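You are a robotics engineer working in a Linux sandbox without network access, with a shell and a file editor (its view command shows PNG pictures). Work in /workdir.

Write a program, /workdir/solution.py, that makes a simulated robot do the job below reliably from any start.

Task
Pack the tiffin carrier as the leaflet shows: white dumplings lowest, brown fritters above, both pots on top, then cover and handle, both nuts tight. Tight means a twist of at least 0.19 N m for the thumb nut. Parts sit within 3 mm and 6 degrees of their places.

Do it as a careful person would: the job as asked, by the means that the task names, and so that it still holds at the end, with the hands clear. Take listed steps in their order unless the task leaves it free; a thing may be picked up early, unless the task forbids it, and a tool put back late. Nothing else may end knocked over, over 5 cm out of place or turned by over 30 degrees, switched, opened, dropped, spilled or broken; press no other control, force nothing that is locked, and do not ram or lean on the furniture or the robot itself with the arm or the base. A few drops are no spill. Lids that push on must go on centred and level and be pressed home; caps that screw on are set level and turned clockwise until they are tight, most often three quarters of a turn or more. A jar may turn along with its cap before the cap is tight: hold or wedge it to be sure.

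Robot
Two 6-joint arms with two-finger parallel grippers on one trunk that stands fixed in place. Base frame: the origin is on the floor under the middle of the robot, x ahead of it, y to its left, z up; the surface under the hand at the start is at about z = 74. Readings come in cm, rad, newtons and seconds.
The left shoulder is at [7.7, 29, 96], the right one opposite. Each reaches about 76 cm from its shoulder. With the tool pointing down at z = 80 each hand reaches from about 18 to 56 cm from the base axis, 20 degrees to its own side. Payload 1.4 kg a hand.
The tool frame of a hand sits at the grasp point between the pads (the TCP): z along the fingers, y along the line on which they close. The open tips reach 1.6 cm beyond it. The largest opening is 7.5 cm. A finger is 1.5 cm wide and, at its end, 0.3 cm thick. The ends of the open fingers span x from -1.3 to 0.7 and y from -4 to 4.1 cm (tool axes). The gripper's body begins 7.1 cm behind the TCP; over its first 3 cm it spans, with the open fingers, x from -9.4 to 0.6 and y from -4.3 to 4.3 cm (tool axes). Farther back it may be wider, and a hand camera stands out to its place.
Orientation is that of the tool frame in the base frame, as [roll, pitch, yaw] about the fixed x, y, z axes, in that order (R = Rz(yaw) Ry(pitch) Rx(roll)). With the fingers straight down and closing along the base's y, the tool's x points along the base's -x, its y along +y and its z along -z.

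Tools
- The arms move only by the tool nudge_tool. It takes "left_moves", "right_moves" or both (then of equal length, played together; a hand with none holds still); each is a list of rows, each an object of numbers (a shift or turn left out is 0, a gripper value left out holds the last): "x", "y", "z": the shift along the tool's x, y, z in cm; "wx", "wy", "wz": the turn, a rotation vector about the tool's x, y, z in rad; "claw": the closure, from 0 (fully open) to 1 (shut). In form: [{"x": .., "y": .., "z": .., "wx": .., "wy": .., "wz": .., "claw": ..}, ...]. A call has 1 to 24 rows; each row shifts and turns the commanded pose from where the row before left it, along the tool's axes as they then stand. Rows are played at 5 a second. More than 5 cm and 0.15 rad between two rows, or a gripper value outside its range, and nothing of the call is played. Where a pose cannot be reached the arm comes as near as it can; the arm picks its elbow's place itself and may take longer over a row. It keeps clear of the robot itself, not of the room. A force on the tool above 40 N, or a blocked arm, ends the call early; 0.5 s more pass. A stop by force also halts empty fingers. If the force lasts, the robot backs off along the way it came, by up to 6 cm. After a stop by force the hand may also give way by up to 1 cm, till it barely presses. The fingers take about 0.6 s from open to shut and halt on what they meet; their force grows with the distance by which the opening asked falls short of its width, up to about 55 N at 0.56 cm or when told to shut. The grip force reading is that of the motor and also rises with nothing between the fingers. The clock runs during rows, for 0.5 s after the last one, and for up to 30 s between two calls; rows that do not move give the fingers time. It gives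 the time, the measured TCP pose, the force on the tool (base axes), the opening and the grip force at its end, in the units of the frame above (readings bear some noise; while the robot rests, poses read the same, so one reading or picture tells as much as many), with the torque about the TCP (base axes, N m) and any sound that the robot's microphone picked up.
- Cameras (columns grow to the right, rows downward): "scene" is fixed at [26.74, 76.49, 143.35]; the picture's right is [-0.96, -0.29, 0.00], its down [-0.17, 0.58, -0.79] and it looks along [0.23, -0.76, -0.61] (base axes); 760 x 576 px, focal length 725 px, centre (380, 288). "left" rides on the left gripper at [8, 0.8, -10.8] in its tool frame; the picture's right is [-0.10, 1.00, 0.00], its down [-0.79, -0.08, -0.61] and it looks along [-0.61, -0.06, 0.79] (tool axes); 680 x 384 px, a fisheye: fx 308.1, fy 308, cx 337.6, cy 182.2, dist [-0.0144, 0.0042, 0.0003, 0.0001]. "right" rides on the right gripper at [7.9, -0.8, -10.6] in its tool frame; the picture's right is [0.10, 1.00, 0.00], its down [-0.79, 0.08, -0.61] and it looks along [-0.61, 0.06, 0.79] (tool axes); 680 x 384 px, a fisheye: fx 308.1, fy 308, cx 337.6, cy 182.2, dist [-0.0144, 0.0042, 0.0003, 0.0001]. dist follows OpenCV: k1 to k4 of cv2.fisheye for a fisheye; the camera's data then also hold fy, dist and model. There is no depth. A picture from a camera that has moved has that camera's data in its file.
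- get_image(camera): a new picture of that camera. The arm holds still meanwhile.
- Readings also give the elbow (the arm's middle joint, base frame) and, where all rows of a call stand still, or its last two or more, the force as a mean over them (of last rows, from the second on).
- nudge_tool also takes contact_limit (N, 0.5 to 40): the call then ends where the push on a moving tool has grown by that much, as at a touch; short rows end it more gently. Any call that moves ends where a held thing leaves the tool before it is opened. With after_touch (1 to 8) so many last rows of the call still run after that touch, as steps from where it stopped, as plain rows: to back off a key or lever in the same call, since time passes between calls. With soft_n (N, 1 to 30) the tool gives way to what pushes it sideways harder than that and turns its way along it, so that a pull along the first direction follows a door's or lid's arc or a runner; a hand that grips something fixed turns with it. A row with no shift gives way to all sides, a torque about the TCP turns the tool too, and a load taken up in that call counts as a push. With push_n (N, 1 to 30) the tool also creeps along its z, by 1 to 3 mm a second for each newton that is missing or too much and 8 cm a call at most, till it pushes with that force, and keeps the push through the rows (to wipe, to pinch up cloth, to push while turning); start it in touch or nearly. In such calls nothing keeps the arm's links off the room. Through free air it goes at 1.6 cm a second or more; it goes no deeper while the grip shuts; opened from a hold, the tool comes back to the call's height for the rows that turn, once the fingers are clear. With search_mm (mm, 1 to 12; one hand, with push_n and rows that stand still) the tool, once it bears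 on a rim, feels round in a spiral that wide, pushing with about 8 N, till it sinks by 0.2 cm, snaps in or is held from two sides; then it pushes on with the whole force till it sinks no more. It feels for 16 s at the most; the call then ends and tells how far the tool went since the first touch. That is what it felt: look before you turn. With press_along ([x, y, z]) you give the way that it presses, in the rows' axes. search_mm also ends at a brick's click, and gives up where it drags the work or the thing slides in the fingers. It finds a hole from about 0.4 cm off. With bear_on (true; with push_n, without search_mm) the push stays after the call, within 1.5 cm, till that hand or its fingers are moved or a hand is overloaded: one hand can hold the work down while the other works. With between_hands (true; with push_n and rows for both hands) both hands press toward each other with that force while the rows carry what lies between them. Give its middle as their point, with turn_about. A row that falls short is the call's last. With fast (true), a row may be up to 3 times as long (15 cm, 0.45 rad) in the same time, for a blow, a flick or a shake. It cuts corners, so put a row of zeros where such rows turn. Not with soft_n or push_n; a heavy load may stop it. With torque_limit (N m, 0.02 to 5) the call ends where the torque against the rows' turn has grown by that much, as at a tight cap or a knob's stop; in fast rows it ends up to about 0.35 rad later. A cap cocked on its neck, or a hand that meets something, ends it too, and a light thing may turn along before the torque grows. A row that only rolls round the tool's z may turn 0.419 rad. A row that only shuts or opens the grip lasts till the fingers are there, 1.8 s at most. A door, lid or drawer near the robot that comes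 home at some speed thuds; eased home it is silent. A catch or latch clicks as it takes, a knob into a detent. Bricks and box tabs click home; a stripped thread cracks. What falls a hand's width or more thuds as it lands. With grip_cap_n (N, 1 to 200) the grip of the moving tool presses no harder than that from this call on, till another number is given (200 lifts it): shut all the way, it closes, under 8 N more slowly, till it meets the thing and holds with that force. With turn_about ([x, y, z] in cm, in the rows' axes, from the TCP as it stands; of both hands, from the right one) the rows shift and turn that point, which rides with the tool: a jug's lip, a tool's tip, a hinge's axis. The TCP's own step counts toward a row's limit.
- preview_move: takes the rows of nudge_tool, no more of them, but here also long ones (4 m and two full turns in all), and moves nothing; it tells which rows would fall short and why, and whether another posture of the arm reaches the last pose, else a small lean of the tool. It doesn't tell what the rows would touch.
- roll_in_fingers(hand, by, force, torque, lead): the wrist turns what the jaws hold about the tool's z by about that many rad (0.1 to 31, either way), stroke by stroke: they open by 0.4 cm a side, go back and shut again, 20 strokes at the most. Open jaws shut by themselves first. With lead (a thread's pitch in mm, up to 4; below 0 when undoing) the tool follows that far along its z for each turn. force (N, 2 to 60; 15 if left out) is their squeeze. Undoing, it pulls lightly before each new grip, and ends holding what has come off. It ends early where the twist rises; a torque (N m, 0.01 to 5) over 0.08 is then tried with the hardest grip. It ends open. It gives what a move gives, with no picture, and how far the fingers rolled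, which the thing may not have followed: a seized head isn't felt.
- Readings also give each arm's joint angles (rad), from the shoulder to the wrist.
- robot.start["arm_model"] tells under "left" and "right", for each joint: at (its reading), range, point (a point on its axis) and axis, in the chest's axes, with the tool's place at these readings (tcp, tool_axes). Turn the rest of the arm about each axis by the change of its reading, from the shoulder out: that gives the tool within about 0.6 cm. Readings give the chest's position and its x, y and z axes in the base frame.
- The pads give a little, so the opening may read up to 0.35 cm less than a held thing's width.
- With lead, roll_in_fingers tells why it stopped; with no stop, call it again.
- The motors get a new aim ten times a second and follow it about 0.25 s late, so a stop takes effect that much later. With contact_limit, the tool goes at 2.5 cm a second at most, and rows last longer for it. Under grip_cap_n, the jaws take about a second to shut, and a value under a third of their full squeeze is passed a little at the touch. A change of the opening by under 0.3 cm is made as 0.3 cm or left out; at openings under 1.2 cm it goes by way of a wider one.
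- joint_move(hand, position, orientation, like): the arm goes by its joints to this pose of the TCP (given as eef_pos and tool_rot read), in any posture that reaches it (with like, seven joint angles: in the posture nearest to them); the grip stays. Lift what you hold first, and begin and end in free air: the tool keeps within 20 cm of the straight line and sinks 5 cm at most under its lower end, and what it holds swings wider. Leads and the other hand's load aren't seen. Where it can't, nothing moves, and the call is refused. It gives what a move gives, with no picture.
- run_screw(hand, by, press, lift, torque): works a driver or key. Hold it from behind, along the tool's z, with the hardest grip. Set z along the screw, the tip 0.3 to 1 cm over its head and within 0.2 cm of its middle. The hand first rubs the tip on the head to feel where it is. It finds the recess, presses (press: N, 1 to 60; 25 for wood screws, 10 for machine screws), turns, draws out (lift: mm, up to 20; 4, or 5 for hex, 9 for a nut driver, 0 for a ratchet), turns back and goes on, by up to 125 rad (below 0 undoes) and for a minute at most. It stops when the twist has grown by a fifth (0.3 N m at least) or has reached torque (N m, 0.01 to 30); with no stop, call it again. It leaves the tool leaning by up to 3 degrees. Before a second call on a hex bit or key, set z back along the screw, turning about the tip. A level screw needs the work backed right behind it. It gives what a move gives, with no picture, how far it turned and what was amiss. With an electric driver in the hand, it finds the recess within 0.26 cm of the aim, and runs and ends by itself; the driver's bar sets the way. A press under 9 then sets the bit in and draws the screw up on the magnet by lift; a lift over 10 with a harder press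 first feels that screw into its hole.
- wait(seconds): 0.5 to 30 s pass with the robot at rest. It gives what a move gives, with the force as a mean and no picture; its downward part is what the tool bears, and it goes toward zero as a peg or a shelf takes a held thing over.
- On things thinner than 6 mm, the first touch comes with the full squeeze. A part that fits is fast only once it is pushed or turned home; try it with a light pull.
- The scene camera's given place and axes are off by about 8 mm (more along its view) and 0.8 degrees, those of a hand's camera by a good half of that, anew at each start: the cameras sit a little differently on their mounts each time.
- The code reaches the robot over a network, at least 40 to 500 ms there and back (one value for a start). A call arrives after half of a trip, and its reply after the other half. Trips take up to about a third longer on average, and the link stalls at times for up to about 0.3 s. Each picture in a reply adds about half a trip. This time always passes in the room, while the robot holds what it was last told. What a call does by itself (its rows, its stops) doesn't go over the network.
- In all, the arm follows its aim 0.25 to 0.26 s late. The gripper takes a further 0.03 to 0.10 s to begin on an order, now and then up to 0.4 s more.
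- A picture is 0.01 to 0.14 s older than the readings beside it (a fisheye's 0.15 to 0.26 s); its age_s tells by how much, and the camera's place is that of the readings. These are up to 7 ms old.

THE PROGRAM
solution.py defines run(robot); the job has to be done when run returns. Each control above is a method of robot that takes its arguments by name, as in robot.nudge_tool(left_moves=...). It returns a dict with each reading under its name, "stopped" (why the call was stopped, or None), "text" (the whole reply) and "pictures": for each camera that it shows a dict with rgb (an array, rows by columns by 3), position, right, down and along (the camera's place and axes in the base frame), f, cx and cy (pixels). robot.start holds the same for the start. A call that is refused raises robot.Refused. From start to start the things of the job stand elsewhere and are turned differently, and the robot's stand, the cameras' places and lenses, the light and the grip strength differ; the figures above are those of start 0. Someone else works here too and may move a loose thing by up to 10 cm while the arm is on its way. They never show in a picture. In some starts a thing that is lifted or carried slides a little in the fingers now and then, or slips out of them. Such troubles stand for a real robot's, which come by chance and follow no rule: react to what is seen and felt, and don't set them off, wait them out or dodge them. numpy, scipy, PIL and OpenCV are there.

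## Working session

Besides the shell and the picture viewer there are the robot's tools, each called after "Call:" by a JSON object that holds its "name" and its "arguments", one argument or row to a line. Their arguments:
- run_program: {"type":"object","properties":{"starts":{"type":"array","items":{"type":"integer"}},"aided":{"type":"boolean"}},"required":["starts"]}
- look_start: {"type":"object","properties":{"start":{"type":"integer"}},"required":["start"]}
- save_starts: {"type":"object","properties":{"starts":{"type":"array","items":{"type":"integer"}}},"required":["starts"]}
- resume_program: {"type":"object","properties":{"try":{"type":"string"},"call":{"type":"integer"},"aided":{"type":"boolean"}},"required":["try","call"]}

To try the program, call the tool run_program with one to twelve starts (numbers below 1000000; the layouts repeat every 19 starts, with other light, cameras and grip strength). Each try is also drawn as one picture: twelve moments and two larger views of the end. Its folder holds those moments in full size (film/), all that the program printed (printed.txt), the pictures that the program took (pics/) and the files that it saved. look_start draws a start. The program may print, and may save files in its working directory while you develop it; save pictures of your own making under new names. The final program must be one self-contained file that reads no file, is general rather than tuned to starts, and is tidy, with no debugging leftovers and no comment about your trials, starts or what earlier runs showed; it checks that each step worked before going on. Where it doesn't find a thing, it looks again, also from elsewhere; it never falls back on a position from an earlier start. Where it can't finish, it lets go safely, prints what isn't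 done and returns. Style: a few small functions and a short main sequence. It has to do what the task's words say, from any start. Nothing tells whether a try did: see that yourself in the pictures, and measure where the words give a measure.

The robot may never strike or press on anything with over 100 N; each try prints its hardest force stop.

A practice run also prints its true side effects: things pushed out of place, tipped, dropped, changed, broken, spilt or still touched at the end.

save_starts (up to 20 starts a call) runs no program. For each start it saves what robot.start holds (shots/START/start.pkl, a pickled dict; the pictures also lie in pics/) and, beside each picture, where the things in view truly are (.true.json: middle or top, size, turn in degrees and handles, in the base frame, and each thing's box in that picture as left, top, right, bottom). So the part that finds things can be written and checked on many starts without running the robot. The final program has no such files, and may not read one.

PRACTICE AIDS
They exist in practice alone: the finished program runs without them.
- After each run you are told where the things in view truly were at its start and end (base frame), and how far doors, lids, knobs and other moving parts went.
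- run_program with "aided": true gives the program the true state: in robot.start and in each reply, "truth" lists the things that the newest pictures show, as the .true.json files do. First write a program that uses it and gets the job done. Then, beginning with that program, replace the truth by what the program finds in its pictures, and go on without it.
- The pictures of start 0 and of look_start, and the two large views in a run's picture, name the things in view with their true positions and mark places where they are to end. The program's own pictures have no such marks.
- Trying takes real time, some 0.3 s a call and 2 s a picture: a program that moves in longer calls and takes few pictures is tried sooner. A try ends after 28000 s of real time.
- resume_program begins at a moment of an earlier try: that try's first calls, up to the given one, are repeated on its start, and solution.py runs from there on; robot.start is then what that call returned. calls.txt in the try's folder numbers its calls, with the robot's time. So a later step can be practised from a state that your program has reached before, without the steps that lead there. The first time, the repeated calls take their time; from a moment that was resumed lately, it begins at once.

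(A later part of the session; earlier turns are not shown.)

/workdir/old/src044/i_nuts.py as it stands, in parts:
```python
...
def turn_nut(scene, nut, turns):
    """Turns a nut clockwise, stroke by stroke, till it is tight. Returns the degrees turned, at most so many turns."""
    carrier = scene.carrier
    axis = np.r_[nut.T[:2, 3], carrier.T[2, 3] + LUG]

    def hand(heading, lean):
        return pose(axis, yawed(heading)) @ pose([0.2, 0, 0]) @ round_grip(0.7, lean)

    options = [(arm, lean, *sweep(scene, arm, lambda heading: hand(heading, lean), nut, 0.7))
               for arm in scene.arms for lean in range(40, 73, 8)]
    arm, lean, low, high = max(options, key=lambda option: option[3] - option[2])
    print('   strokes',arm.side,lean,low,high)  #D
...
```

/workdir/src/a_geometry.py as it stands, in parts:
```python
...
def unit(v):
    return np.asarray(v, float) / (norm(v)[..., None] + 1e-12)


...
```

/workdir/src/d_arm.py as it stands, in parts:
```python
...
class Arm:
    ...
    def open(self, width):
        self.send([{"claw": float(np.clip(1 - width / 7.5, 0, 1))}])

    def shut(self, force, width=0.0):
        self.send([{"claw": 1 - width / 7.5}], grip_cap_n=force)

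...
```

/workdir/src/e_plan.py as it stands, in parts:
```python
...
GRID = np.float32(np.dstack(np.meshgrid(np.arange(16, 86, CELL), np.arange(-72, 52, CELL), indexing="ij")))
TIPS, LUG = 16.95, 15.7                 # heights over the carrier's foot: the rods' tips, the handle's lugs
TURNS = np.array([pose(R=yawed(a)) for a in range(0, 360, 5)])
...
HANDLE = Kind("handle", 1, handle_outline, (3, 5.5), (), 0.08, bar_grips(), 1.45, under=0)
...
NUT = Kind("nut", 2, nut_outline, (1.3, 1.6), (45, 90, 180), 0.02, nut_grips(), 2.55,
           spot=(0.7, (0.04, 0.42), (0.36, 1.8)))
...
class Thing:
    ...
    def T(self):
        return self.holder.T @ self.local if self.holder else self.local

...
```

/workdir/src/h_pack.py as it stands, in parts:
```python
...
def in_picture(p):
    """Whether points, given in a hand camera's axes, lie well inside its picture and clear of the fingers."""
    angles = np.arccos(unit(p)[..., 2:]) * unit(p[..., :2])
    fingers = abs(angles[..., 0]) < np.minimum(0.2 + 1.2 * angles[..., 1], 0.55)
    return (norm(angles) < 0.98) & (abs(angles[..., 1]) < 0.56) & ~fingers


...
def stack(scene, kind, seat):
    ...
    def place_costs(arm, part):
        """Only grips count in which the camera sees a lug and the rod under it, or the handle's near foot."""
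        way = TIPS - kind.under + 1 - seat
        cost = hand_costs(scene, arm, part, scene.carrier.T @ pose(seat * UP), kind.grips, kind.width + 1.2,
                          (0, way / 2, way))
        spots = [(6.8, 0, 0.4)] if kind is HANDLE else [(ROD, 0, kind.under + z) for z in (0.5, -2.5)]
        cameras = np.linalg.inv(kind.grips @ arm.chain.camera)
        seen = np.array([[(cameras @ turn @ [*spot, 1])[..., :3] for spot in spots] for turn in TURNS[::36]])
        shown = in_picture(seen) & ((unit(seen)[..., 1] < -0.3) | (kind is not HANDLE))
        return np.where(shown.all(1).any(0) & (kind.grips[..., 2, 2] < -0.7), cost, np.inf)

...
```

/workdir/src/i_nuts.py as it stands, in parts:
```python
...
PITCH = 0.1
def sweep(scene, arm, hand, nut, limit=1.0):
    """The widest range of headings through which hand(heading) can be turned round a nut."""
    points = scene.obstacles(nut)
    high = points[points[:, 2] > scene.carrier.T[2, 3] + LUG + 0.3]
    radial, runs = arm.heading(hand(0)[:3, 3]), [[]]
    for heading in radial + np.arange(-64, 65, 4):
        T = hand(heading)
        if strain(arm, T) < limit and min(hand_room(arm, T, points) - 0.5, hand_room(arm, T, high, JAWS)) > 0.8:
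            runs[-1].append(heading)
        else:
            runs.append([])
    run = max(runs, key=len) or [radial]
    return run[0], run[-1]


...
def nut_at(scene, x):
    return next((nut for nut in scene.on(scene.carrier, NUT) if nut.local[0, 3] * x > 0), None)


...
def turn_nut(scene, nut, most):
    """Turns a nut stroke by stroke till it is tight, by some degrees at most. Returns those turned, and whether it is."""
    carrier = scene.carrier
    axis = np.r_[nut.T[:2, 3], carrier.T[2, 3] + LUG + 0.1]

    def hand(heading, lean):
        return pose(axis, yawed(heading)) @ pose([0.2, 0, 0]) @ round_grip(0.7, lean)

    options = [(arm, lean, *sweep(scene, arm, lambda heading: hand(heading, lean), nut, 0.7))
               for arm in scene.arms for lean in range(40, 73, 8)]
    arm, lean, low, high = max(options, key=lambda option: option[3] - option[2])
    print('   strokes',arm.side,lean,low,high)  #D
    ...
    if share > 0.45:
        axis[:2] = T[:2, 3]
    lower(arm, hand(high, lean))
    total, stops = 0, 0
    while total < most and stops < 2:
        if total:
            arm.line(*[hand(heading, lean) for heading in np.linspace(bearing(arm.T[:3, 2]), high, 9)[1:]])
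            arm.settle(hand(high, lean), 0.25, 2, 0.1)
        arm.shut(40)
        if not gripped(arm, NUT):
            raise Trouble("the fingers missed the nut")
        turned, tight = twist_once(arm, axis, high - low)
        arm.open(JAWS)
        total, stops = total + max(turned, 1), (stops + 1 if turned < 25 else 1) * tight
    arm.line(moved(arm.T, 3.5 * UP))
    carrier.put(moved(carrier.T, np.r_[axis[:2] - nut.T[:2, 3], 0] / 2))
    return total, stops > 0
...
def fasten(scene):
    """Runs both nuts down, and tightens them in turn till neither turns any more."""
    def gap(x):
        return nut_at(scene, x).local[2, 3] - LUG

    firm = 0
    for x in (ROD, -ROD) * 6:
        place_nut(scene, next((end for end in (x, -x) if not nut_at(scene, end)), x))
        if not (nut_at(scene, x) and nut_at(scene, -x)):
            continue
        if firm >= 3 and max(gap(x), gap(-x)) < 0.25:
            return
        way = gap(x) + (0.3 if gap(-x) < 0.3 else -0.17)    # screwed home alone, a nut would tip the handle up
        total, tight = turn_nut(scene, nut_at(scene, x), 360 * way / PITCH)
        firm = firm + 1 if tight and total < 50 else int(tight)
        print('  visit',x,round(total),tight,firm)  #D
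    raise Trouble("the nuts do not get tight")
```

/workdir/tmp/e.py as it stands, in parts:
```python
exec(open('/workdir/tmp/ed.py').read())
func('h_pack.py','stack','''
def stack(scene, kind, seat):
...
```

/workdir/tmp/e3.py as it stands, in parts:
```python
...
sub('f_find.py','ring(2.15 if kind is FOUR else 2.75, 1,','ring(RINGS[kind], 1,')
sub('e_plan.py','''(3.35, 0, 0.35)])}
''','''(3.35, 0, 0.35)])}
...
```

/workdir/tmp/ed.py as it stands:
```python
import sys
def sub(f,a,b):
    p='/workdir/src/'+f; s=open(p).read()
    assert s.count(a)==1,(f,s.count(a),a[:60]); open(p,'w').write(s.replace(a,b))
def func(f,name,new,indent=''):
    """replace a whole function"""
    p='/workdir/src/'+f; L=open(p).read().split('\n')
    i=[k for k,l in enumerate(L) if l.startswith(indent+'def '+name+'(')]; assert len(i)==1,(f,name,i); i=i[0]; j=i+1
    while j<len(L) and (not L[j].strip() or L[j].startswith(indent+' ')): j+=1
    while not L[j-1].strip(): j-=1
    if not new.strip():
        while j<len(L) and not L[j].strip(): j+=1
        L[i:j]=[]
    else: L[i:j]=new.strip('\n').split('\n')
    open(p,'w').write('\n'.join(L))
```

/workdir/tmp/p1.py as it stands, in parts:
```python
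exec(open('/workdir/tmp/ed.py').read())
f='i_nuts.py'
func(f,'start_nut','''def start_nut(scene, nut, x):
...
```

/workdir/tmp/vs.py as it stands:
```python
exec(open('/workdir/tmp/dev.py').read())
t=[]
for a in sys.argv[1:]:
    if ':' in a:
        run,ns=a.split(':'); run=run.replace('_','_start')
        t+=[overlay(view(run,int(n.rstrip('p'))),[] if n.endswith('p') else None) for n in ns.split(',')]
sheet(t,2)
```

```bash
cd /workdir; sed -E 's/ (four|two-|chut|rice|unni|snac|hand)[^ ]*\]y[^ ]*//g' runs/047_start7/out.txt | awk '/^   stroke /&&/False/{n++; if(n%5)next} {print}' | grep -v "gaze\|examine\|refit\|bring" | cut -c1-190 | head -220
```

```text
snap 1064 1690.7 face_carrier r [ 45.7 -12.3  97.4] 2.3 carrer[51.8,-12.8,89.8]y88t0 carrle[52.0,-12.8,92.2]y88t0
   stack by [ 0.09  0.01 -0.03 -0.    0.03  1.37] 0.75 -91.5
snap 1083 1724.2 pick r [32.   8.7 83.1] 4.39 thumut[38.1,8.1,76.0]y100t0 thumut[33.3,9.9,76.0]y-89t0
snap 1094 1736.6 check_hold r [32.3  9.5 80.5] 2.58 thumut[38.1,8.1,76.0]y100t0 thumut[33.2,9.8,79.5]y-89t1
   hold nut 2.58 [32.46  9.78 78.63] 1.1 by [-0.01  0.01  0.05 -0.24 -0.14 -0.  ] 0.84
snap 1101 1750.6 check_hold r [ 50.9 -21.6  94.1] 2.58 carrer[51.8,-12.8,89.8]y88t0 carrle[52.0,-12.8,92.2]y88t0 thumut[51.7,-21.4,93.2]y-74t0
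   hold nut 2.58 [ 50.93 -21.32  92.28] 0.6 by [-0.04 -0.07  0.03 -0.4   0.43  0.  ] 0.81
   stack by [ 0.    0.03 -0.03 -0.    0.    0.06] 0.66 -91.4
   rods by [-0.01 -0.03  0.   -0.   -0.   -0.01] 0.73 22 -91.4
   nut at [-0.44  0.09  0.09] lag [ 0.1  0.3  0.3 -0.4  0.2  0.2]
   ray [ 0.15  0.86 -0.49] -20.859533282314036 75.14046671768597
   nut at [-0.13  0.03 -0.5 ] lag [-0.   0.  -0.1  0.2  0.2 -0.1]
   nut at [-0.13  0.03 -0.5 ] lag [-0.   0.  -0.1  0.2  0.2 -0.1]
snap 1118 1775.2 check_hold r [ 50.6 -21.   92.2] 2.58 carrer[51.8,-12.8,89.8]y88t0 carrle[52.0,-12.9,92.2]y88t0 thumut[51.6,-21.2,91.3]y-169t0
   hold nut 2.58 [ 50.88 -21.12  90.32] 1.6 by [ 0.01 -0.03  0.01 -1.26  0.96 -0.  ] 0.7
   stack by [ 0.02  0.07 -0.12 -0.    0.02 -0.45] 0.7 -91.8
   rods by [-0.02 -0.02 -0.    0.   -0.    0.01] 0.63 38 -91.8
   nut at [-0.14  0.03 -0.45] lag [-0.1  0.6  0.4  0.5  0.7  0.3]
snap 1126 1786.7 face_carrier r [ 45.9 -12.7  97.3] 3.38 carrer[51.8,-12.8,89.8]y88t0 carrle[52.0,-12.9,92.2]y88t0
   stack by [-0.03 -0.02  0.12 -0.01  0.03  0.29] 0.7 -91.5
   nut on 8.369680591483792 [ 0.02 -0.    0.66  0.76 -1.03 -0.  ] 0.87
==== step 10 done, call 1127 t 1788.5 cpu 4 wall 124
snap 1131 1792.4 face_carrier r [ 45.9 -12.7  97.4] 3.38 carrer[51.8,-12.8,89.8]y88t0 carrle[52.0,-12.9,92.2]y88t0
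   stack by [ 0.02 -0.01  0.01 -0.    0.03 -0.  ] 0.72 -91.5
   nut on 8.399999999999999 [ 0.01 -0.    0.66  0.82 -0.92  0.  ] 0.87
snap 1147 1818.4 pick l [35.5  8.4 82.6] 4.46 thumut[38.1,8.1,76.0]y100t0
snap 1155 1827.9 check_hold l [36.6  8.4 80.6] 2.51 thumut[37.9,8.3,79.6]y100t1
   hold nut 2.51 [37.08  8.37 78.73] 1.0 by [ 0.    0.01  0.03  0.18 -0.1  -0.  ] 0.78
snap 1166 1847.2 check_hold l [51.  -4.3 94. ] 2.51 carrer[51.8,-12.8,89.8]y88t0 carrle[52.0,-12.9,92.2]y88t0 thumut[52.2,-4.3,93.0]y112t1
   hold nut 2.51 [51.5  -4.18 92.09] 0.4 by [ 0.04  0.01 -0.01  0.15 -0.14  0.  ] 0.8
   stack by [ 0.03  0.06 -0.07  0.   -0.01 -0.01] 0.75 -91.6
   rods by [ 0.01 -0.   -0.    0.    0.   -0.  ] 0.71 28 -91.6
   nut at [0.   0.58 0.15] lag [-0.1  0.8  0.4 -0.5 -0.3  0.1]
   ray [ 0.95  0.05 -0.3 ] -81.37810510040745 6.621894899592547
   nut at [ 0.09  0.07 -0.39] lag [ 0.1  0.2 -0.8  1.  -0.6  0.3]
   nut at [ 0.09  0.07 -0.39] lag [ 0.1  0.2 -0.8  1.  -0.6  0.3]
snap 1186 1875.9 check_hold l [51.4 -3.8 92.2] 2.51 carrer[51.8,-12.8,89.8]y88t0 carrle[52.0,-12.9,92.2]y88t0 thumut[52.2,-4.4,91.3]y24t0
   hold nut 2.51 [51.48 -4.52 90.3 ] 0.3 by [-0.12  0.03  0.06  0.26  1.07 -0.01] 0.83
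   stack by [-0.05 -0.07 -0.04 -0.    0.   -0.05] 0.55 -91.6
   rods by [ 0.   -0.03  0.   -0.   -0.    0.01] 0.62 24 -91.6
   nut at [ 0.03 -0.19 -0.49] lag [-0.   1.2 -1.   2.5 -0.3  0.1]
snap 1195 1894.5 face_carrier r [ 45.6 -12.6  97.3] 3.38 carrer[51.8,-12.8,89.8]y88t0 carrle[52.0,-12.8,92.2]y88t0
   stack by [-0.02  0.03  0.1  -0.01  0.03  0.35] 0.67 -91.2
   nut on -8.215176224335499 [-0.01  0.01  0.74 -0.75 -1.29  0.  ] 0.88
   nut on 8.4 [ 0.03 -0.    0.65  0.49 -0.66 -0.  ] 0.82
==== step 11 done, call 1196 t 1896.7 cpu 7 wall 268
snap 1201 1902.0 face_carrier r [ 45.8 -12.7  97.4] 3.38 carrer[51.8,-12.8,89.8]y88t0 carrle[52.0,-12.8,92.2]y88t0
   stack by [ 0.07  0.01 -0.   -0.    0.03 -0.29] 0.7 -91.5
   nut on -8.4 [-0.02  0.01  0.71 -0.64 -1.12 -0.  ] 0.89
   nut on 8.399999999999997 [ 0.02  0.    0.65  0.95 -0.85  0.  ] 0.84
   strokes right 40 -20.861234320425535 75.13876567957446
snap 1209 1915.0 turn_nut r [ 50.9 -21.4  94.7] 3.69 carrer[51.8,-12.8,89.8]y88t0 carrle[52.0,-12.8,92.2]y88t0 thumut[51.7,-21.2,91.3]y-169t0
   nut seen [-0.07  0.03  0.62] 0.9 0.84
   stroke 1223 [ 50.96 -21.16  89.74] 95.1 False F [-6.3, -4.1, -2.5] M [0.05, -0.07, 0.13] g 38.7 2.53 [-0.2  0.3 -0.2  0.5  0.7  0.5]
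   stroke 1243 [ 50.97 -21.09  89.74] 95.3 False F [-7.3, -4.2, -1.6] M [0.08, -0.21, 0.16] g 37.7 2.55 [ 0.1  0.3 -0.3  0.6  0.8  0.1]
   stroke 1263 [ 50.93 -21.13  89.74] 95.4 False F [3.8, 0.1, 0.6] M [0.13, 0.11, 0.13] g 38.3 2.56 [ 0.1  0.3 -0.1  0.4  0.6  0.1]
   stroke 1283 [ 50.95 -21.13  89.74] 95.2 False F [-2.1, -1.1, -0.7] M [-0.12, -0.02, 0.03] g 36.2 2.58 [ 0.2  0.4 -0.3  0.7  0.9  0.5]
  visit 8.4 1811 False 0
snap 1295 2141.0 face_carrier r [ 45.8 -12.8  97.3] 3.67 carrer[51.8,-12.9,89.8]y88t0 carrle[51.9,-12.9,92.2]y88t0
   stack by [ 0.01  0.01 -0.02 -0.01  0.01 -0.28] 0.69 -91.8
   nut on -8.4 [-0.02 -0.    0.73 -0.56 -0.55  0.  ] 0.87
   nut on 8.4 [ 0.05 -0.02  0.24  0.65 -1.35 -0.  ] 0.92
   strokes left 64 -89.49608364211991 18.50391635788008
snap 1303 2157.8 turn_nut l [50.9 -4.5 94.8] 3.7 carrer[51.8,-12.9,89.8]y88t0 carrle[51.9,-12.9,92.2]y88t0 thumut[52.2,-4.5,91.3]y26t0
   nut seen [0.1  0.07 0.63] 2.2 0.79
   stroke 1324 [51.38 -4.37 89.72] 107.8 False F [-8.8, 2.3, 0.1] M [-0.18, 0.05, 0.09] g 35.0 2.56 [-0.1  0.3 -0.2  0.8 -0.6 -0.2]
   stroke 1346 [51.45 -4.36 89.72] 107.6 False F [-10.0, 2.6, 0.4] M [-0.02, -0.08, 0.17] g 35.3 2.55 [-0.   0.4 -0.4  1.  -0.8 -0.3]
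   stroke 1368 [51.41 -4.33 89.72] 107.8 False F [-10.8, 2.6, 0.3] M [-0.07, -0.15, 0.1] g 39.0 2.53 [ 0.   0.2  0.2  0.2 -0.8  0.1]
   stroke 1391 [51.45 -4.34 89.72] 107.4 False F [9.1, -3.1, -0.3] M [0.24, 0.07, 0.11] g 38.4 2.53 [-0.1  0.5 -0.2  0.6 -1.1 -0.1]
   TEXT 1400 stopped in row 6 (left hand): the torque grew by the amount asked; the commanded pose is now the measured one
   stroke 1400 [51.39 -4.31 89.72] 25.8 True F [-6.3, 7.7, -0.5] M [-0.11, -0.14, -0.18] g 34.0 2.53 [0. 0. 0. 0. 0. 0.]
   TEXT 1405 stopped in row 3 (left hand): the torque grew by the amount asked; the commanded pose is now the measured one
   stroke 1405 [51.39 -4.31 89.72] 5.4 True F [-4.4, 6.7, 0.4] M [0.3, -0.22, 0.03] g 34.2 2.56 [0. 0. 0. 0. 0. 0.]
  visit -8.4 2185 True 1
snap 1414 2452.2 face_carrier r [ 45.7 -12.7  97.4] 3.67 carrer[51.8,-12.8,89.8]y88t0 carrle[52.0,-12.8,92.2]y88t0
   stack by [-0.03  0.11  0.   -0.   -0.    0.4 ] 0.67 -91.4
   nut on -8.4 [-0.02 -0.    0.15 -0.31 -1.36 -0.  ] 0.92
   nut on 8.399999999999999 [ 0.03 -0.01  0.16  0.51 -0.51 -0.  ] 0.88
   strokes right 40 -20.785341410847003 75.214658589153
snap 1421 2464.2 turn_nut r [ 51.  -21.3  94.7] 3.67 carrer[51.8,-12.8,89.8]y88t0 carrle[52.0,-12.8,92.2]y88t0 thumut[51.7,-21.2,90.8]y-177t0
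   nut seen [-0.09  0.02  0.18] 1.1 0.94
   TEXT 1434 stopped in row 16 (right hand): the torque grew by the amount asked; the commanded pose is now the measured one
   stroke 1434 [ 51.01 -21.07  89.73] 84.6 True F [2.4, 1.5, 2.2] M [0.1, 0.07, -0.12] g 36.5 2.51 [0. 0. 0. 0. 0. 0.]
   TEXT 1439 stopped in row 3 (right hand): the torque grew by the amount asked; the commanded pose is now the measured one
   stroke 1439 [ 50.99 -21.06  89.73] 7.1 True F [-1.0, 0.4, 0.5] M [-0.01, 0.25, -0.11] g 33.9 2.56 [0. 0. 0. 0. 0. 0.]
  visit 8.4 282 True 1
snap 1448 2522.1 face_carrier r [ 45.7 -12.5  97.3] 3.67 carrer[51.8,-12.8,89.8]y88t0 carrle[52.0,-12.8,92.2]y88t0
   stack by [ 0.02  0.01 -0.01 -0.    0.02 -0.36] 0.66 -91.8
   nut on -8.399999999999999 [-0.01  0.    0.18  0.06 -1.09  0.  ] 0.9
   nut on 8.4 [ 0.02 -0.01  0.16  0.17 -0.59  0.  ] 0.85
   strokes left 64 -89.40990270205063 18.59009729794937
snap 1456 2538.2 turn_nut l [51.  -4.3 94.9] 3.67 carrer[51.8,-12.8,89.8]y88t0 carrle[52.0,-12.8,92.2]y88t0 thumut[52.2,-4.4,90.7]y31t0
   nut seen [0.09 0.03 0.05] 0.8 0.76
   TEXT 1462 stopped in row 3 (left hand): the torque grew by the amount asked; the commanded pose is now the measured one
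   stroke 1462 [51.6  -4.3  89.72] 3.4 True F [-1.8, 3.0, -0.9] M [0.18, -0.01, 0.02] g 33.5 2.55 [0. 0. 0. 0. 0. 0.]
   TEXT 1466 stopped in row 3 (left hand): the torque grew by the amount asked; the commanded pose is now the measured one
   stroke 1466 [51.58 -4.23 89.72] 3.3 True F [-4.5, 6.9, -3.1] M [-0.04, 0.0, -0.12] g 32.9 2.55 [0. 0. 0. 0. 0. 0.]
  visit -8.4 7 True 2
snap 1476 2570.2 face_carrier r [ 45.9 -12.6  97.3] 3.67 carrer[51.8,-12.8,89.8]y88t0 carrle[52.0,-12.8,92.2]y88t0
   stack by [ 0.08 -0.06 -0.03 -0.    0.02 -0.03] 0.68 -91.8
   nut on -8.400000000000002 [-0.01  0.    0.18 -0.29 -1.6   0.  ] 0.94
   nut on 8.4 [ 0.03 -0.01  0.17 -0.04 -1.27  0.  ] 0.93
   strokes right 40 -20.79218492835834 75.20781507164166
snap 1483 2582.1 turn_nut r [ 50.8 -21.4  94.7] 3.67 carrer[51.8,-12.8,89.8]y88t0 carrle[52.0,-12.8,92.2]y88t0 thumut[51.7,-21.2,90.7]y-89t0
   nut seen [-0.01 -0.03  0.1 ] 1.2 0.94
   TEXT 1489 stopped in row 2 (right hand): the torque grew by the amount asked; the commanded pose is now the measured one
   stroke 1489 [ 50.98 -21.18  89.69] 1.6 True F [-2.3, -0.6, -0.2] M [0.11, 0.08, -0.03] g 34.2 2.53 [0. 0. 0. 0. 0. 0.]
   TEXT 1493 stopped in row 3 (right hand): the torque grew by the amount asked; the commanded pose is now the measured one
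   stroke 1493 [ 50.95 -21.17  89.69] 3.3 True F [-1.9, 0.6, -1.1] M [0.04, 0.08, -0.03] g 31.9 2.53 [0. 0. 0. 0. 0. 0.]
  visit 8.4 5 True 3
snap 1502 2610.0 face_carrier r [ 45.7 -12.6  97.4] 3.72 carrer[51.8,-12.8,89.8]y88t0 carrle[52.0,-12.8,92.2]y88t0
   stack by [ 0.01  0.06  0.01 -0.    0.02  0.06] 0.69 -91.8
   nut on -8.4 [-0.01 -0.    0.17 -0.42 -1.57  0.  ] 0.94
   nut on 8.4 [ 0.03 -0.01  0.15  0.3  -1.   -0.  ] 0.85
==== step 12 done, call 1503 t 2612.2 cpu 15 wall 1363
snap 1507 2616.0 face_carrier r [ 45.7 -12.6  97.4] 3.72 carrer[51.8,-12.8,89.8]y88t0 carrle[52.0,-12.8,92.2]y88t0
   stack by [ 0.    0.02 -0.01 -0.    0.01 -0.12] 0.68 -91.9
   nut on -8.399999999999999 [-0.02 -0.    0.17 -0.36 -1.67 -0.  ] 0.87
   nut on 8.399999999999997 [ 0.02 -0.01  0.17  0.67 -0.63  0.  ] 0.88
snap 1514 2627.8 probe r [ 50.9 -21.3  94.9] 3.72 carrer[51.8,-12.8,89.8]y88t0 carrle[52.0,-12.8,92.2]y88t0 thumut[51.7,-21.2,90.7]y-89t0
nut [-0.05  0.05  0.19] 0.9206349206349206
snap 1520 2634.2 probe r [ 50.9 -21.4  91.8] 2.55 carrer[51.8,-12.8,89.8]y88t0 carrle[52.0,-12.8,92.2]y88t0 thumut[51.7,-21.2,90.7]y-89t0
PROBE right -1 40 M0 [-0.07, 0.17, 0.19] 57.4
P 3 1.8 [-0.01 -0.03 -0.04] [3.3, -0.8, 1.4] [0.01, 0.19, 0.48] [-0.  -0.4  0.5 -1.   0.6  2. ] [ 0.66 -0.42]
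P 6 4.3 [-0.02  0.06 -0.03] [2.4, -2.0, 2.6] [-0.13, 0.07, 0.37] [ 0.2 -0.5  0.6 -1.1  1.   2.5] [ 0.5  -0.54]
P 9 7.5 [-0.02  0.07 -0.05] [1.3, -1.5, 0.3] [-0.02, 0.08, 0.53] [ 0.2 -0.2 -0.  -0.4  1.2  2.4] [ 0.28 -0.54]
P 12 10.4 [ 0.01  0.16 -0.02] [1.8, -0.9, 1.5] [0.02, -0.03, 0.38] [ 0.1 -0.4  0.4 -0.7  1.1  2.2] [ 0.34 -0.48]
snap 1531 2646.8 probe r [ 50.8 -21.2  91.8] 2.58 carrer[51.8,-12.8,89.8]y88t0 carrle[52.0,-12.8,92.2]y88t0 thumut[51.6,-21.2,90.7]y-89t0
P 15 13.6 [ 0.04  0.16 -0.03] [2.4, -0.6, 0.4] [0.05, -0.16, 0.26] [-0.  -0.3  0.3 -0.4  1.   1.9] [ 0.3  -0.41]
P 18 16.2 [ 0.1   0.18 -0.05] [2.3, -1.0, 0.3] [-0.01, -0.23, 0.2] [ 0.  -0.6  0.7 -0.7  1.1  2. ] [ 0.26 -0.44]
P 21 19.5 [ 0.11  0.22 -0.05] [1.5, -0.9, 0.3] [-0.04, -0.08, 0.22] [ 0.1 -0.4  0.2  0.1  1.2  1.2] [-0.34 -0.3 ]
P 24 22.2 [ 0.1   0.17 -0.05] [2.6, -0.4, 1.1] [0.06, -0.17, 0.14] [ 0.1 -0.5  0.5 -0.3  1.3  1.6] [-0.03 -0.39]
snap 1541 2658.2 probe r [ 50.9 -21.1  91.7] 2.53 carrer[51.8,-12.8,89.8]y88t0 carrle[52.0,-12.8,92.2]y88t0 thumut[51.6,-21.2,90.7]y-89t0
P 27 25.1 [ 0.09  0.11 -0.01] [3.7, -1.6, 0.4] [0.03, 0.06, 0.37] [ 0.2 -0.4  0.4 -0.3  1.4  2.2] [ 0.26 -0.49]
P 30 27.8 [ 0.04  0.15 -0.05] [3.0, -1.0, 0.7] [0.1, 0.12, 0.52] [ 0.2 -0.3  0.1 -0.2  1.6  2.5] [ 0.35 -0.55]
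P 33 30.5 [ 0.03  0.15 -0.05] [2.7, -1.6, 2.3] [-0.08, 0.19, 0.66] [ 0.2 -0.3  0.2 -0.2  1.8  2.9] [ 0.6  -0.65]
P 36 33.7 [-0.03  0.13 -0.07] [3.3, -1.7, 1.3] [0.12, 0.18, 0.63] [ 0.1 -0.2  0.1 -0.3  1.5  2.8] [ 0.73 -0.6 ]
snap 1551 2669.4 probe r [ 50.7 -21.1  91.7] 2.55 carrer[51.8,-12.8,89.8]y87t0 carrle[52.0,-12.8,92.2]y87t0 thumut[51.5,-21.2,90.7]y-90t0
P 39 36.3 [-0.    0.13 -0.06] [3.1, -1.9, 0.3] [0.14, 0.16, 0.58] [ 0.2 -0.4  0.4 -0.6  1.8  2.6] [ 0.41 -0.6 ]
P 42 39.7 [ 0.05  0.15 -0.07] [2.1, -0.9, 0.1] [0.1, 0.05, 0.51] [ 0.1 -0.5  0.5 -0.6  1.5  2.5] [ 0.65 -0.55]
P 45 43.2 [ 0.08  0.14 -0.07] [1.5, -1.0, 1.0] [-0.07, 0.1, 0.4] [ 0.1 -0.2  0.   0.2  1.3  2.5] [ 0.79 -0.53]
P 48 46.5 [ 0.07  0.14 -0.06] [1.4, -0.9, 0.3] [-0.07, -0.24, 0.28] [ 0.1 -0.3  0.2 -0.   1.   1.9] [ 0.6 -0.4]
snap 1561 2680.7 probe r [ 50.8 -21.   91.7] 2.56 carrer[51.8,-12.8,89.8]y87t0 carrle[52.0,-12.8,92.2]y87t0 thumut[51.5,-21.2,90.7]y-90t0
P 51 49.5 [ 0.12  0.05 -0.06] [2.4, 0.0, -0.1] [-0.09, -0.01, 0.21] [ 0.1 -0.4  0.5 -0.3  1.1  1.8] [ 0.47 -0.41]
P 54 52.3 [ 0.08  0.12 -0.07] [1.3, 0.3, 1.6] [-0.06, -0.17, 0.2] [ 0.2 -0.2  0.1  0.1  1.2  1.6] [ 0.24 -0.38]
P 57 54.8 [ 0.02  0.03 -0.06] [1.9, -1.4, 0.9] [0.08, 0.09, 0.45] [ 0.3 -0.2  0.1 -0.1  1.7  2.2] [ 0.27 -0.51]
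P 60 57.6 [-0.04  0.12 -0.07] [2.3, -1.3, 0.2] [0.1, 0.06, 0.46] [ 0.2 -0.  -0.2  0.2  1.7  2.5] [ 0.46 -0.56]
snap 1573 2694.8 probe r [ 50.7 -21.   91.7] 2.51 carrer[51.8,-12.8,89.8]y87t0 carrle[52.0,-12.8,92.2]y87t0 thumut[51.5,-21.2,90.7]y-90t0
snap 1581 2705.6 face_carrier r [ 45.8 -12.7  97.3] 3.7 carrer[51.8,-12.8,89.8]y87t0 carrle[52.0,-12.8,92.2]y87t0
   stack by [ 0.   -0.05  0.02 -0.    0.01 -0.94] 0.66 -92.8
   nut on -8.4 [-0.02  0.    0.17 -0.01 -0.89  0.  ] 0.92
   nut on 8.399999999999999 [ 0.02 -0.    0.17  0.34 -0.48  0.  ] 0.87
snap 1591 2724.8 probe l [51.8 -3.5 94.7] 3.72 carrer[51.8,-12.8,89.8]y87t0 carrle[52.0,-12.8,92.2]y87t0 thumut[52.4,-4.4,90.7]y30t0
nut [-0.12 -0.06  0.18] 0.6521739130434783
snap 1599 2733.5 probe l [51.5 -3.8 91.8] 2.56 carrer[51.8,-12.8,89.8]y87t0 carrle[52.0,-12.8,92.2]y87t0 thumut[52.4,-4.4,90.7]y30t0
PROBE left 1 64 M0 [0.03, -0.02, 0.07] 58.1
P 3 2.4 [-0.01 -0.02 -0.01] [2.8, 0.1, -0.5] [-0.05, 0.06, -0.1] [ 0.2 -0.1 -0.2  0.6  1.   0.4] [0.19 0.19]
P 6 5.5 [ 0.   -0.07 -0.02] [3.2, -1.2, -0.4] [-0.21, -0.07, 0.04] [ 0.1 -0.1 -0.3  0.9  0.8  0.5] [0.02 0.18]
P 9 8.0 [ 0.01 -0.03 -0.02] [3.5, -0.5, -0.6] [-0.1, 0.0, -0.14] [ 0.2 -0.3  0.2  0.1  1.2  1. ] [-0.38  0.34]
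P 12 10.7 [ 0.    0.03 -0.01] [2.3, 0.3, -0.1] [-0.03, -0.1, -0.19] [ 0.4 -0.3  0.1  0.3  1.7  0.9] [-0.06  0.37]
snap 1610 2746.4 probe l [51.4 -3.8 91.8] 2.51 carrer[51.8,-12.8,89.8]y87t0 carrle[52.0,-12.8,92.2]y87t0 thumut[52.4,-4.4,90.7]y30t0
P 15 13.1 [ 0.01  0.03 -0.01] [2.1, 0.5, 0.5] [-0.13, -0.15, -0.3] [ 0.5 -0.5  0.4 -0.1  2.3  1.6] [-0.48  0.57]
P 18 16.0 [-0.12  0.08 -0.04] [2.8, 1.2, 1.0] [-0.01, -0.16, -0.27] [ 0.5 -0.2 -0.1  0.2  2.4  1.5] [-0.32  0.55]
P 21 18.5 [-0.32  0.01 -0.03] [0.2, 2.0, 0.6] [0.12, -0.22, -0.36] [ 0.4 -0.1 -0.1 -0.3  2.6  1.8] [-0.55  0.64]
P 24 21.5 [-0.28 -0.02 -0.04] [1.2, 0.9, 0.4] [0.04, -0.21, -0.3] [ 0.3 -0.2  0.4 -1.1  2.5  1.9] [-0.71  0.65]
snap 1621 2758.9 probe l [51.  -3.9 91.8] 2.55 carrer[51.7,-12.8,89.8]y89t0 carrle[51.8,-12.8,92.2]y89t0 thumut[52.0,-4.4,90.7]y33t0
P 27 24.5 [-0.24 -0.06 -0.04] [1.9, 1.4, 1.1] [0.13, -0.07, -0.31] [ 0.3 -0.2  0.5 -1.1  2.4  1.9] [-0.74  0.63]
P 30 27.7 [-0.25 -0.12 -0.02] [2.4, 0.0, 0.4] [0.14, -0.06, -0.25] [ 0.3 -0.1  0.3 -0.7  2.2  1.5] [-0.43  0.54]
P 33 31.0 [-0.18 -0.1  -0.02] [2.2, -0.2, 0.9] [0.07, -0.08, -0.22] [ 0.2 -0.1  0.3 -0.5  2.   1.5] [-0.56  0.51]
P 36 34.0 [-0.15 -0.11 -0.02] [0.3, 1.3, 0.4] [-0.01, -0.19, -0.24] [ 0.2 -0.1  0.3 -0.6  1.9  1.6] [-0.73  0.53]
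snap 1632 2771.5 probe l [51.  -4.1 91.8] 2.56 carrer[51.7,-12.8,89.8]y89t0 carrle[51.8,-12.8,92.2]y89t0 thumut[52.0,-4.4,90.7]y34t0
P 39 37.4 [-0.19 -0.09 -0.03] [0.3, 2.0, -0.6] [0.0, -0.15, -0.16] [ 0.2  0.   0.  -0.3  1.6  1.2] [-0.47  0.41]
P 42 40.6 [-0.17 -0.03 -0.04] [-0.6, 0.6, 3.1] [0.11, 0.07, -0.17] [ 0.2  0.   0.2 -0.7  1.4  1. ] [-0.31  0.33]
P 45 43.3 [-0.2   0.01 -0.02] [0.9, 0.9, 1.6] [0.08, -0.04, -0.24] [ 0.3  0.2  0.1 -0.8  1.8  1.1] [-0.21  0.4 ]
P 48 46.1 [-0.19 -0.03 -0.02] [0.1, 1.6, 0.9] [0.11, 0.01, -0.25] [ 0.4  0.2  0.1 -0.7  2.   1.3] [-0.27  0.45]
snap 1643 2784.3 probe l [50.9 -4.1 91.8] 2.51 carrer[51.7,-12.8,89.8]y89t0 carrle[51.8,-12.8,92.2]y89t0 thumut[52.0,-4.4,90.7]y35t0
P 51 48.8 [-0.2  -0.03 -0.02] [0.4, 0.8, 0.8] [0.07, 0.03, -0.35] [ 0.4  0.2  0.1 -0.8  2.4  1.6] [-0.41  0.55]
P 54 51.7 [-0.27 -0.06 -0.02] [0.8, 1.3, 1.0] [0.14, 0.09, -0.39] [ 0.3  0.3 -0.3 -0.3  2.4  1.7] [-0.64  0.6 ]
P 57 54.9 [-0.3  -0.07 -0.04] [-1.6, 2.2, 0.5] [0.05, 0.0, -0.38] [ 0.2  0.4 -0.4 -0.2  2.1  1.7] [-0.75  0.56]
P 60 57.8 [-0.32 -0.08 -0.04] [-0.1, 2.8, 0.0] [0.08, -0.04, -0.36] [ 0.2  0.5 -0.8  0.2  2.2  1.7] [-0.72  0.58]
snap 1655 2798.6 probe l [50.7 -4.2 91.8] 2.56 carrer[51.6,-12.8,89.8]y90t0 carrle[51.7,-12.9,92.2]y90t0 thumut[51.7,-4.4,90.7]y39t0
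==== step 13 done, call 1658 t 2803.2 cpu 17 wall 1671
The carrier is packed.
```

```bash
cd /workdir; cat > tmp/p2.py <<'E'
exec(open('/workdir/tmp/ed.py').read())
f='i_nuts.py'
sub('e_plan.py','TIPS, LUG = 16.95, 15.7                 #','TIPS, LUG = 16.95, 15.85                #')
sub(f,'+ LUG + 0.3]\n','+ LUG + 0.15]\n')
sub(f,'carrier.T[2, 3] + LUG + 0.1]','carrier.T[2, 3] + LUG]')
sub(f,'arm.shut(40)','arm.shut(NUT.force)')
sub(f,'''        if firm >= 3 and max(gap(x), gap(-x)) < 0.25:
            return
        way = gap(x) + (0.3 if gap(-x) < 0.3 else -0.17)    # screwed home alone, a nut would tip the handle up
        total, tight = turn_nut(scene, nut_at(scene, x), 360 * way / PITCH)
        firm = firm + 1 if tight and total < 50 else int(tight)
''','''        if firm >= 3 and max(gap(x), gap(-x)) < 0.2:
            return
        way = gap(x) + (0.2 if gap(-x) < 0.25 else -0.14)   # screwed home alone, a nut would tip the handle up
        total, tight = turn_nut(scene, nut_at(scene, x), 360 * way / PITCH)
        slipped = not tight and gap(x) < 0.1 < way          # the fingers' grip bears more than a tight nut's twist
        firm = firm + 1 if slipped or tight and total < 50 else int(tight)
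''')
sub('h_pack.py','''        shown = in_picture(seen) & ((unit(seen)[..., 1] < -0.3) | (kind is not HANDLE))
        return np.where(shown.all(1).any(0) & (kind.grips[..., 2, 2] < -0.7), cost, np.inf)''','''        shown = in_picture(seen) & ((unit(seen)[..., 1] < -0.3) | (kind is not HANDLE))
        return np.where(shown.all(1).any(0) & (kind.grips[..., 2, 2] < -0.7), cost, np.inf)''')
E
python3 tmp/p2.py; grep -n "LUG" src/*.py | cut -c1-150; awk '/==== step 6/{p=1} p' runs/044_start13/out.txt | sed -E 's/ (four|two-|rice|unni|snac|hand|tier|tiff)[^ ]*\]y[^ ]*//g' | cut -c1-200 | head -70; cat tmp/f1.txt tmp/f2.txt | grep -i "shift\|fail\|layout\|===" | cut -c1-150 | head -70
```

```text
src/e_plan.py:8:TIPS, LUG = 16.95, 15.85                # heights over the carrier's foot: the rods' tips, the handle's lugs
src/i_nuts.py:13:    high = points[points[:, 2] > scene.carrier.T[2, 3] + LUG + 0.15]
src/i_nuts.py:117:    axis = np.r_[nut.T[:2, 3], carrier.T[2, 3] + LUG]
src/i_nuts.py:153:    view, carrier = face_carrier(scene, LUG), scene.carrier
src/i_nuts.py:157:        place = carrier.T @ pose([np.sign(nut.local[0, 3]) * ROD, 0, LUG + 0.3])
src/i_nuts.py:169:        return nut_at(scene, x).local[2, 3] - LUG
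==== step 6 done, call 1020 t 1529.0 cpu 134 wall 1798
  fill [] 0
  bring pot [32.7  18.46 75.08] right 1.2 [13 10] [0.1 2. ] [0.2 0.9] meet inf
snap 1027 1539.4 pick r [32.1 16.8 84.8] 6.43 chutot[33.1,17.9,77.0]y-96t0
   refit pot [32.7  18.49 75.07] by [-0.    0.02 -0.01  0.56 -0.54 -0.  ] 0.79
snap 1038 1551.0 check_hold r [32.4 18.  82.5] 4.79 chutot[32.9,17.8,80.3]y-96t1
   hold pot 4.79 [32.5 18.3 78.5] 0.6 by [-0.01 -0.04  0.01  0.52 -0.36  0.  ] 0.64
   nest 0.9 0.05
snap 1044 1562.0 check_hold r [53.8 -3.8 93.8] 4.79 chutot[54.2,-4.1,91.6]y-100t2
   hold pot 4.79 [53.88 -3.59 89.76] 1.1 by [-0.02 -0.03  0.01 -0.08  0.04 -0.  ] 0.67
   refit two-well tier [54.07 -7.1  84.02] by [ 0.15 -0.07  0.02  0.16 -0.09  0.23] 0.55
   lowered [0.01 0.03 0.09] [-0.   0.1 -0.1 -0.2 -0.1  0.1]
snap 1058 1578.3 gaze r [ 45.9 -10.   96.2] 7.49
   refit two-well tier [54.05 -7.01 83.94] by [ 0.06 -0.08 -0.08  0.16  0.01  0.2 ] 0.84
   inside [-3.32 -0.07  0.31] 0.1 0.84 1 empty
   inside [-0.97 -4.21  0.33] 2.0 0.49 1 empty
  fill [np.float64(0.25)] 1
  bring pot [60.38 11.13 74.78] left 1.7 [66 13] [0.6 1.2] [2.1 1.2] meet inf
snap 1063 1587.5 pick l [58.8 10.4 84.2] 6.5 chutot[60.9,9.6,76.5]y-91t23
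   refit pot [60.49 11.05 74.62] by [ 0.13 -0.13 -0.11 -0.03 -0.99  0.  ] 0.8
   TEXT 1071 stopped in row 3 (left hand): the held thing left the tool; the commanded pose is now the measured one
   from fill/bring/pick/line/play/send call 1071
Trouble with the pots: stopped in row 3 (left hand): the held thing left the tool; the commanded pose is now the measured one.
   seen two-well tier [53.75 -7.  ] 0.74 [54.08 -7.02 83.97] 0 0.76
   seen two-well tier [ 28.25 -50.  ] 0.36 [ 27.93 -50.37  83.35] 13 0.16
   seen two-well tier [ 31.25 -37.  ] 0.36 [ 32.08 -37.35  83.  ] 11 0.19
   seen two-well tier [30.75  4.75] 0.32 [30.75  4.55 84.08] 13 0.14
   seen cover [ 33.5  -37.25] 0.68 [ 33.48 -37.36  75.07] 0 0.99
   seen cover [34.75 -8.  ] 0.22 [35.11 -9.47 73.97] 2 0.21
   seen cover [53.25 -7.25] 0.21 [54.02 -6.93 74.23] 3 0.36
   seen handle [ 49.5 -23.5] 0.34 [ 49.49 -23.49  75.14] 0 0.76
   seen handle [ 33.5  -37.25] 0.25 [ 33.48 -37.35  75.08] 0 0.44
   seen handle [ 25.75 -34.75] 0.21 [ 24.79 -33.52  74.55] 1 0.32
   seen nut [29.25 12.5 ] 0.91 [29.41 12.79 74.32] 23 0.88
   seen nut [52.25 11.25] 0.73 [52.46 11.89 74.73] 59 0.91
snap 1135 1696.0 gaze l [46.8 -2.2 96.1] 7.51
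   refit two-well tier [54.11 -7.04 83.94] by [ 0.    0.04 -0.08  0.29 -0.13  0.17] 0.84
   inside [-3.36 -0.12  0.3 ] 0.9 0.96 1 empty
   inside [ 0.48 -2.9   0.34] 5.0 0.59 1 empty
  fill [np.float64(0.39), np.float64(13.6)] 1
  bring pot [51.17 -7.55 84.36] right 2.0 [22  8] [2.1 1.2] [0.7 1.2] meet inf
snap 1143 1712.2 pick r [49.6 -7.9 94.2] 5.67 chutot[54.2,-4.4,86.2]y-101t0
   refit two-well tier [54.03 -7.01 83.96] by [-0.03 -0.04 -0.05  0.14 -0.04  0.24] 0.79
   from fill/bring/pick call 1147
Trouble with the pots: the fingers missed the pot.
   seen two-well tier [53.75 -7.25] 0.74 [54.02 -7.09 84.02] 1 0.76
   seen two-well tier [41.5  42.75] 0.35 [40.6  42.74 83.91] 9 0.14
   seen two-well tier [ 31.5  -36.25] 0.35 [ 31.93 -36.38  83.73] 10 0.17
   seen two-well tier [28.75 42.5 ] 0.34 [29.62 42.69 83.67] 12 0.26
   seen cover [ 33.25 -37.25] 0.69 [ 33.46 -37.37  75.07] 0 0.99
   seen cover [53.5  -7.25] 0.22 [54.08 -6.98 74.37] 1 0.32
   seen cover [ 34.75 -12.25] 0.22 [ 34.76 -12.47  74.01] 2 0.21
   seen handle [ 49.5 -23.5] 0.38 [ 49.55 -23.49  75.11] 0 0.76
   seen handle [ 33.5  -37.25] 0.26 [ 33.44 -37.37  75.14] 1 0.46
   seen handle [ 25.75 -34.75] 0.2 [ 25.79 -34.77  75.48] 4 0.22
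   seen nut [29.25 12.5 ] 0.85 [29.28 12.72 74.16] 20 0.79
   seen nut [52.   11.25] 0.69 [52.46 11.85 74.76] 59 0.83
snap 1209 1809.0 gaze l [46.8 -2.2 96.4] 7.51
   refit two-well tier [54.14 -7.01 83.88] by [-0.09  0.12 -0.08  0.29 -0.12  0.27] 0.85
   inside [-3.38 -0.12  0.31] 0.9 0.96 1 empty
   inside [ 0.64 -2.42  0.24] 2.2 0.61 1 empty
  fill [np.float64(0.41), np.float64(12.1)] 1
  bring pot [51.61 -7.76 84.2 ] right 1.8 [26  7] [2.1 1.2] [0.5 1.2] meet inf
snap 1217 1825.6 pick r [50.7 -8.9 93.9] 5.71 chutot[54.2,-4.4,86.2]y-101t0
   refit two-well tier [54.04 -7.1  83.97] by [ 0.    0.02  0.    0.24 -0.13  0.48] 0.82
   from fill/bring/pick call 1223
Trouble with the pots: the fingers missed the pot.
   seen two-well tier [53.75 -7.  ] 0.75 [54.   -6.98 84.02] 0 0.8
   seen two-well tier [36.5  42.25] 0.36 [35.58 42.24 83.85] 8 0.15
   seen two-well tier [ 16.   -42.75] 0.34 [ 16.18 -41.96  81.65] 15 0.26
######## layout 0
   shift left 2.4 (np.int64(68), np.int64(13)) [43.  -6.  74.8] 0 0
######## layout 2
######## layout 4
######## layout 6
   shift right 1.4 (np.int64(46), np.int64(16)) [ 56.  -44.   75.2] 0 0
   shift left 2.5 (np.int64(68), np.int64(13)) [45.  -8.  74.8] 0 0
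   shift right 2.1 (np.int64(18), np.int64(42)) [ 44.  -15.   74.8] 0 0
######## layout 8
   shift right 2.1 (np.int64(11), np.int64(8)) [ 63.  -46.   75.2] 0 0
   shift left 2.9 (np.int64(68), np.int64(14)) [52.   9.  75.2] 0 0
######## layout 10
   shift right 1.9 (np.int64(26), np.int64(21)) [ 57.  -48.   75.2] 0 0
   shift left 2.1 (np.int64(67), np.int64(13)) [44.  -2.  74.8] 0 0
######## layout 12
   shift right 1.7 (np.int64(10), np.int64(8)) [ 60.  -52.   75.2] 0 0
######## layout 14
######## layout 16
   shift left 8.7 (np.int64(51), np.int64(0)) [41.  12.  76.8] 180 0
   shift right 5.9 (np.int64(44), np.int64(13)) [ 38.52 -10.89  76.09] 90 120
######## layout 18
######## layout 1
   shift right 1.3 (np.int64(45), np.int64(17)) [ 55.  -50.   75.2] 0 0
   shift left 2.6 (np.int64(67), np.int64(14)) [52.   7.  75.2] 0 0
######## layout 3
   shift left 1.9 (np.int64(55), np.int64(8)) [ 31.  -14.   74.8] 0 0
######## layout 5
######## layout 7
######## layout 9
   shift left 1.6 (np.int64(69), np.int64(10)) [43.  13.  75.2] 0 0
######## layout 11
   shift right 2.3 (np.int64(13), np.int64(10)) [ 58.  -50.   75.2] 0 0
   shift left 2.1 (np.int64(69), np.int64(9)) [46.  12.  75.2] 0 0
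   shift left 4.7 (np.int64(69), np.int64(57)) [51.   8.  75.2] 0 0
######## layout 13
   shift left 5.5 (np.int64(32), np.int64(15)) [35.48  4.11 76.09] 90 60
   shift left 2.1 (np.int64(69), np.int64(56)) [36.  -5.  74.8] 0 0
######## layout 15
######## layout 17
```

```bash
cd /workdir; grep -E "^10(6[3-9]|7[0-3]) " runs/044_start13/trace.txt | cut -c1-200; grep -E "^ *10(6[3-9]|7[0-3])[ :.]" runs/044_start13/calls.txt | cut -c1-200; tail -5 runs/044_start13/printed.txt | cut -c1-300; python3 tmp/vs.py 044_13:1063,1063p; grep -n -A16 "^def pot_outline" src/b_edges.py; sed -n '/^def gape/,/^def hover/p' src/e_plan.py | head -50
```

```text
1064 1589.3 send/play/line l 4 [60.53  9.45 79.35] lag [-0.15  0.16  0.15] [0.1 0.5 0.2] F [-11.7, 5.0, 2.5] M [0.06, 0.1, 0.06] w 6.5 0.1
1065 1590.3 send/play/line l 1 [60.82  9.28 79.46] lag [-0.05  0.03  0.25] [-0.   0.1  0.3] F [0.0, -1.1, 0.0] M [-0.01, 0.01, -0.02] w 6.5 0.1
1066 1591.2 send/play/line l 1 [60.96  9.38 78.68] lag [0.23 0.09 0.48] [-0.  -0.4  0.1] F [-3.1, 0.7, 2.3] M [0.05, 0.05, 0.0] w 6.5 0.1
1067 1592.1 send/play/line l 1 [60.68  9.3  78.54] lag [ 0.17 -0.06  0.46] [-0.2 -0.4  0. ] F [0.4, 0.2, 0.7] M [0.04, -0.06, 0.01] w 6.5 0.0
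1068 1593.0 send/play/line l 1 [60.59  9.32 78.14] lag [ 0.07 -0.05  0.6 ] [-0.1 -0.4  0. ] F [1.1, 0.3, 1.3] M [-0.02, 0.05, 0.0] w 6.5 0.0
1069 1594.7 send/shut/pick l 1 [60.69  9.37 77.94] lag [ 0.17 -0.    0.4 ] [-0.1 -0.4  0.2] F [2.0, -0.7, 0.6] M [0.07, 0.08, 0.01] w 4.79 29.1
1070 1595.8 send/play/bear l 2 [60.7   9.3  78.04] lag [-0.22 -0.   -0.25] [ 0.1  0.4 -0. ] F [10.5, -5.1, -2.2] M [0.01, 0.16, -0.1] w 4.79 29.3
1071 1598.2 send/play/line l 3 [60.79  9.23 81.85] lag [0. 0. 0.] [0. 0. 0.] F [5.3, -1.7, -0.4] M [0.0, 0.09, -0.02] w 2.03 0.0
1073 1600.3 send/open/free_hands r 1 [ 46.35 -10.33  96.47] lag [-0.01 -0.05 -0.31] [-0.2  0.3  0. ] F [0.3, 0.0, 1.1] M [0.0, -0.01, -0.02] w 7.49 0.1
1063 1587.7 s get_image
1064 1589.3 s nudge_tool
1065 1590.3 s nudge_tool
1066 1591.2 s nudge_tool
1067 1592.1 s nudge_tool
1068 1593.0 s nudge_tool
1069 1594.7 s nudge_tool
1070 1595.8 s nudge_tool
1071 1598.2 s nudge_tool
1072 1599.4 s wait
1073 1600.3 s nudge_tool
11 troubles; Not done: the pots, the cover, the handle, the nuts, probe.
110:def pot_outline(eye):
111-    return np.r_[drum(2.44, 2.7, 3.57, eye), facing(ring(2.35, 0.1, n=16), eye), flanks([0, 0, 0.2], [0, 0, 2.4], 2.35, eye)]
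112-
113-
114-def nut_outline(eye):
115-    hole = ring(0.27, 1.61 if eye[2] > 0 else 0, n=8)
116-    return np.r_[drum(1.29, 0.46, 1.6, eye), past(np.r_[drum(0.72, 0, 0.44, eye, 16), hole], eye, 1.29, 0.46, 1.6)]
117-
118-
119-def ball_outline(eye):
120-    sight = eye - [0, 0, 1.65]
121-    slant = 1.77 / norm(sight)
122-    R = Rotation.align_vectors([sight], [UP])[0].as_matrix()
123-    o = ring(1.77 * np.sqrt(1 - slant ** 2), 1.77 * slant, n=40)
124-    return np.c_[o[:, :3] @ R.T + [0, 0, 1.65], o[:, 3:6] @ R.T, o[:, 6]]
125-
126-
def gape(part):
    """How far the fingers open to take a thing."""
    kind = part.kind
    return kind.width + (2.4 if kind.lugged else 1.0 if isinstance(part.holder, Thing) else 1.8)


def alike(kind, cost):
    """For each grip, the least cost among the grips that are the same on this thing."""
    if not kind.lugged:
        return np.broadcast_to(cost.min(0), cost.shape)
    twin = np.roll(cost, 36, 0)
    return np.minimum(cost, np.roll(twin, len(LEANS), 1) if kind is HANDLE else twin)


def best(cost):
    return np.unravel_index(cost.argmin(), cost.shape)


def hover(hand):
```

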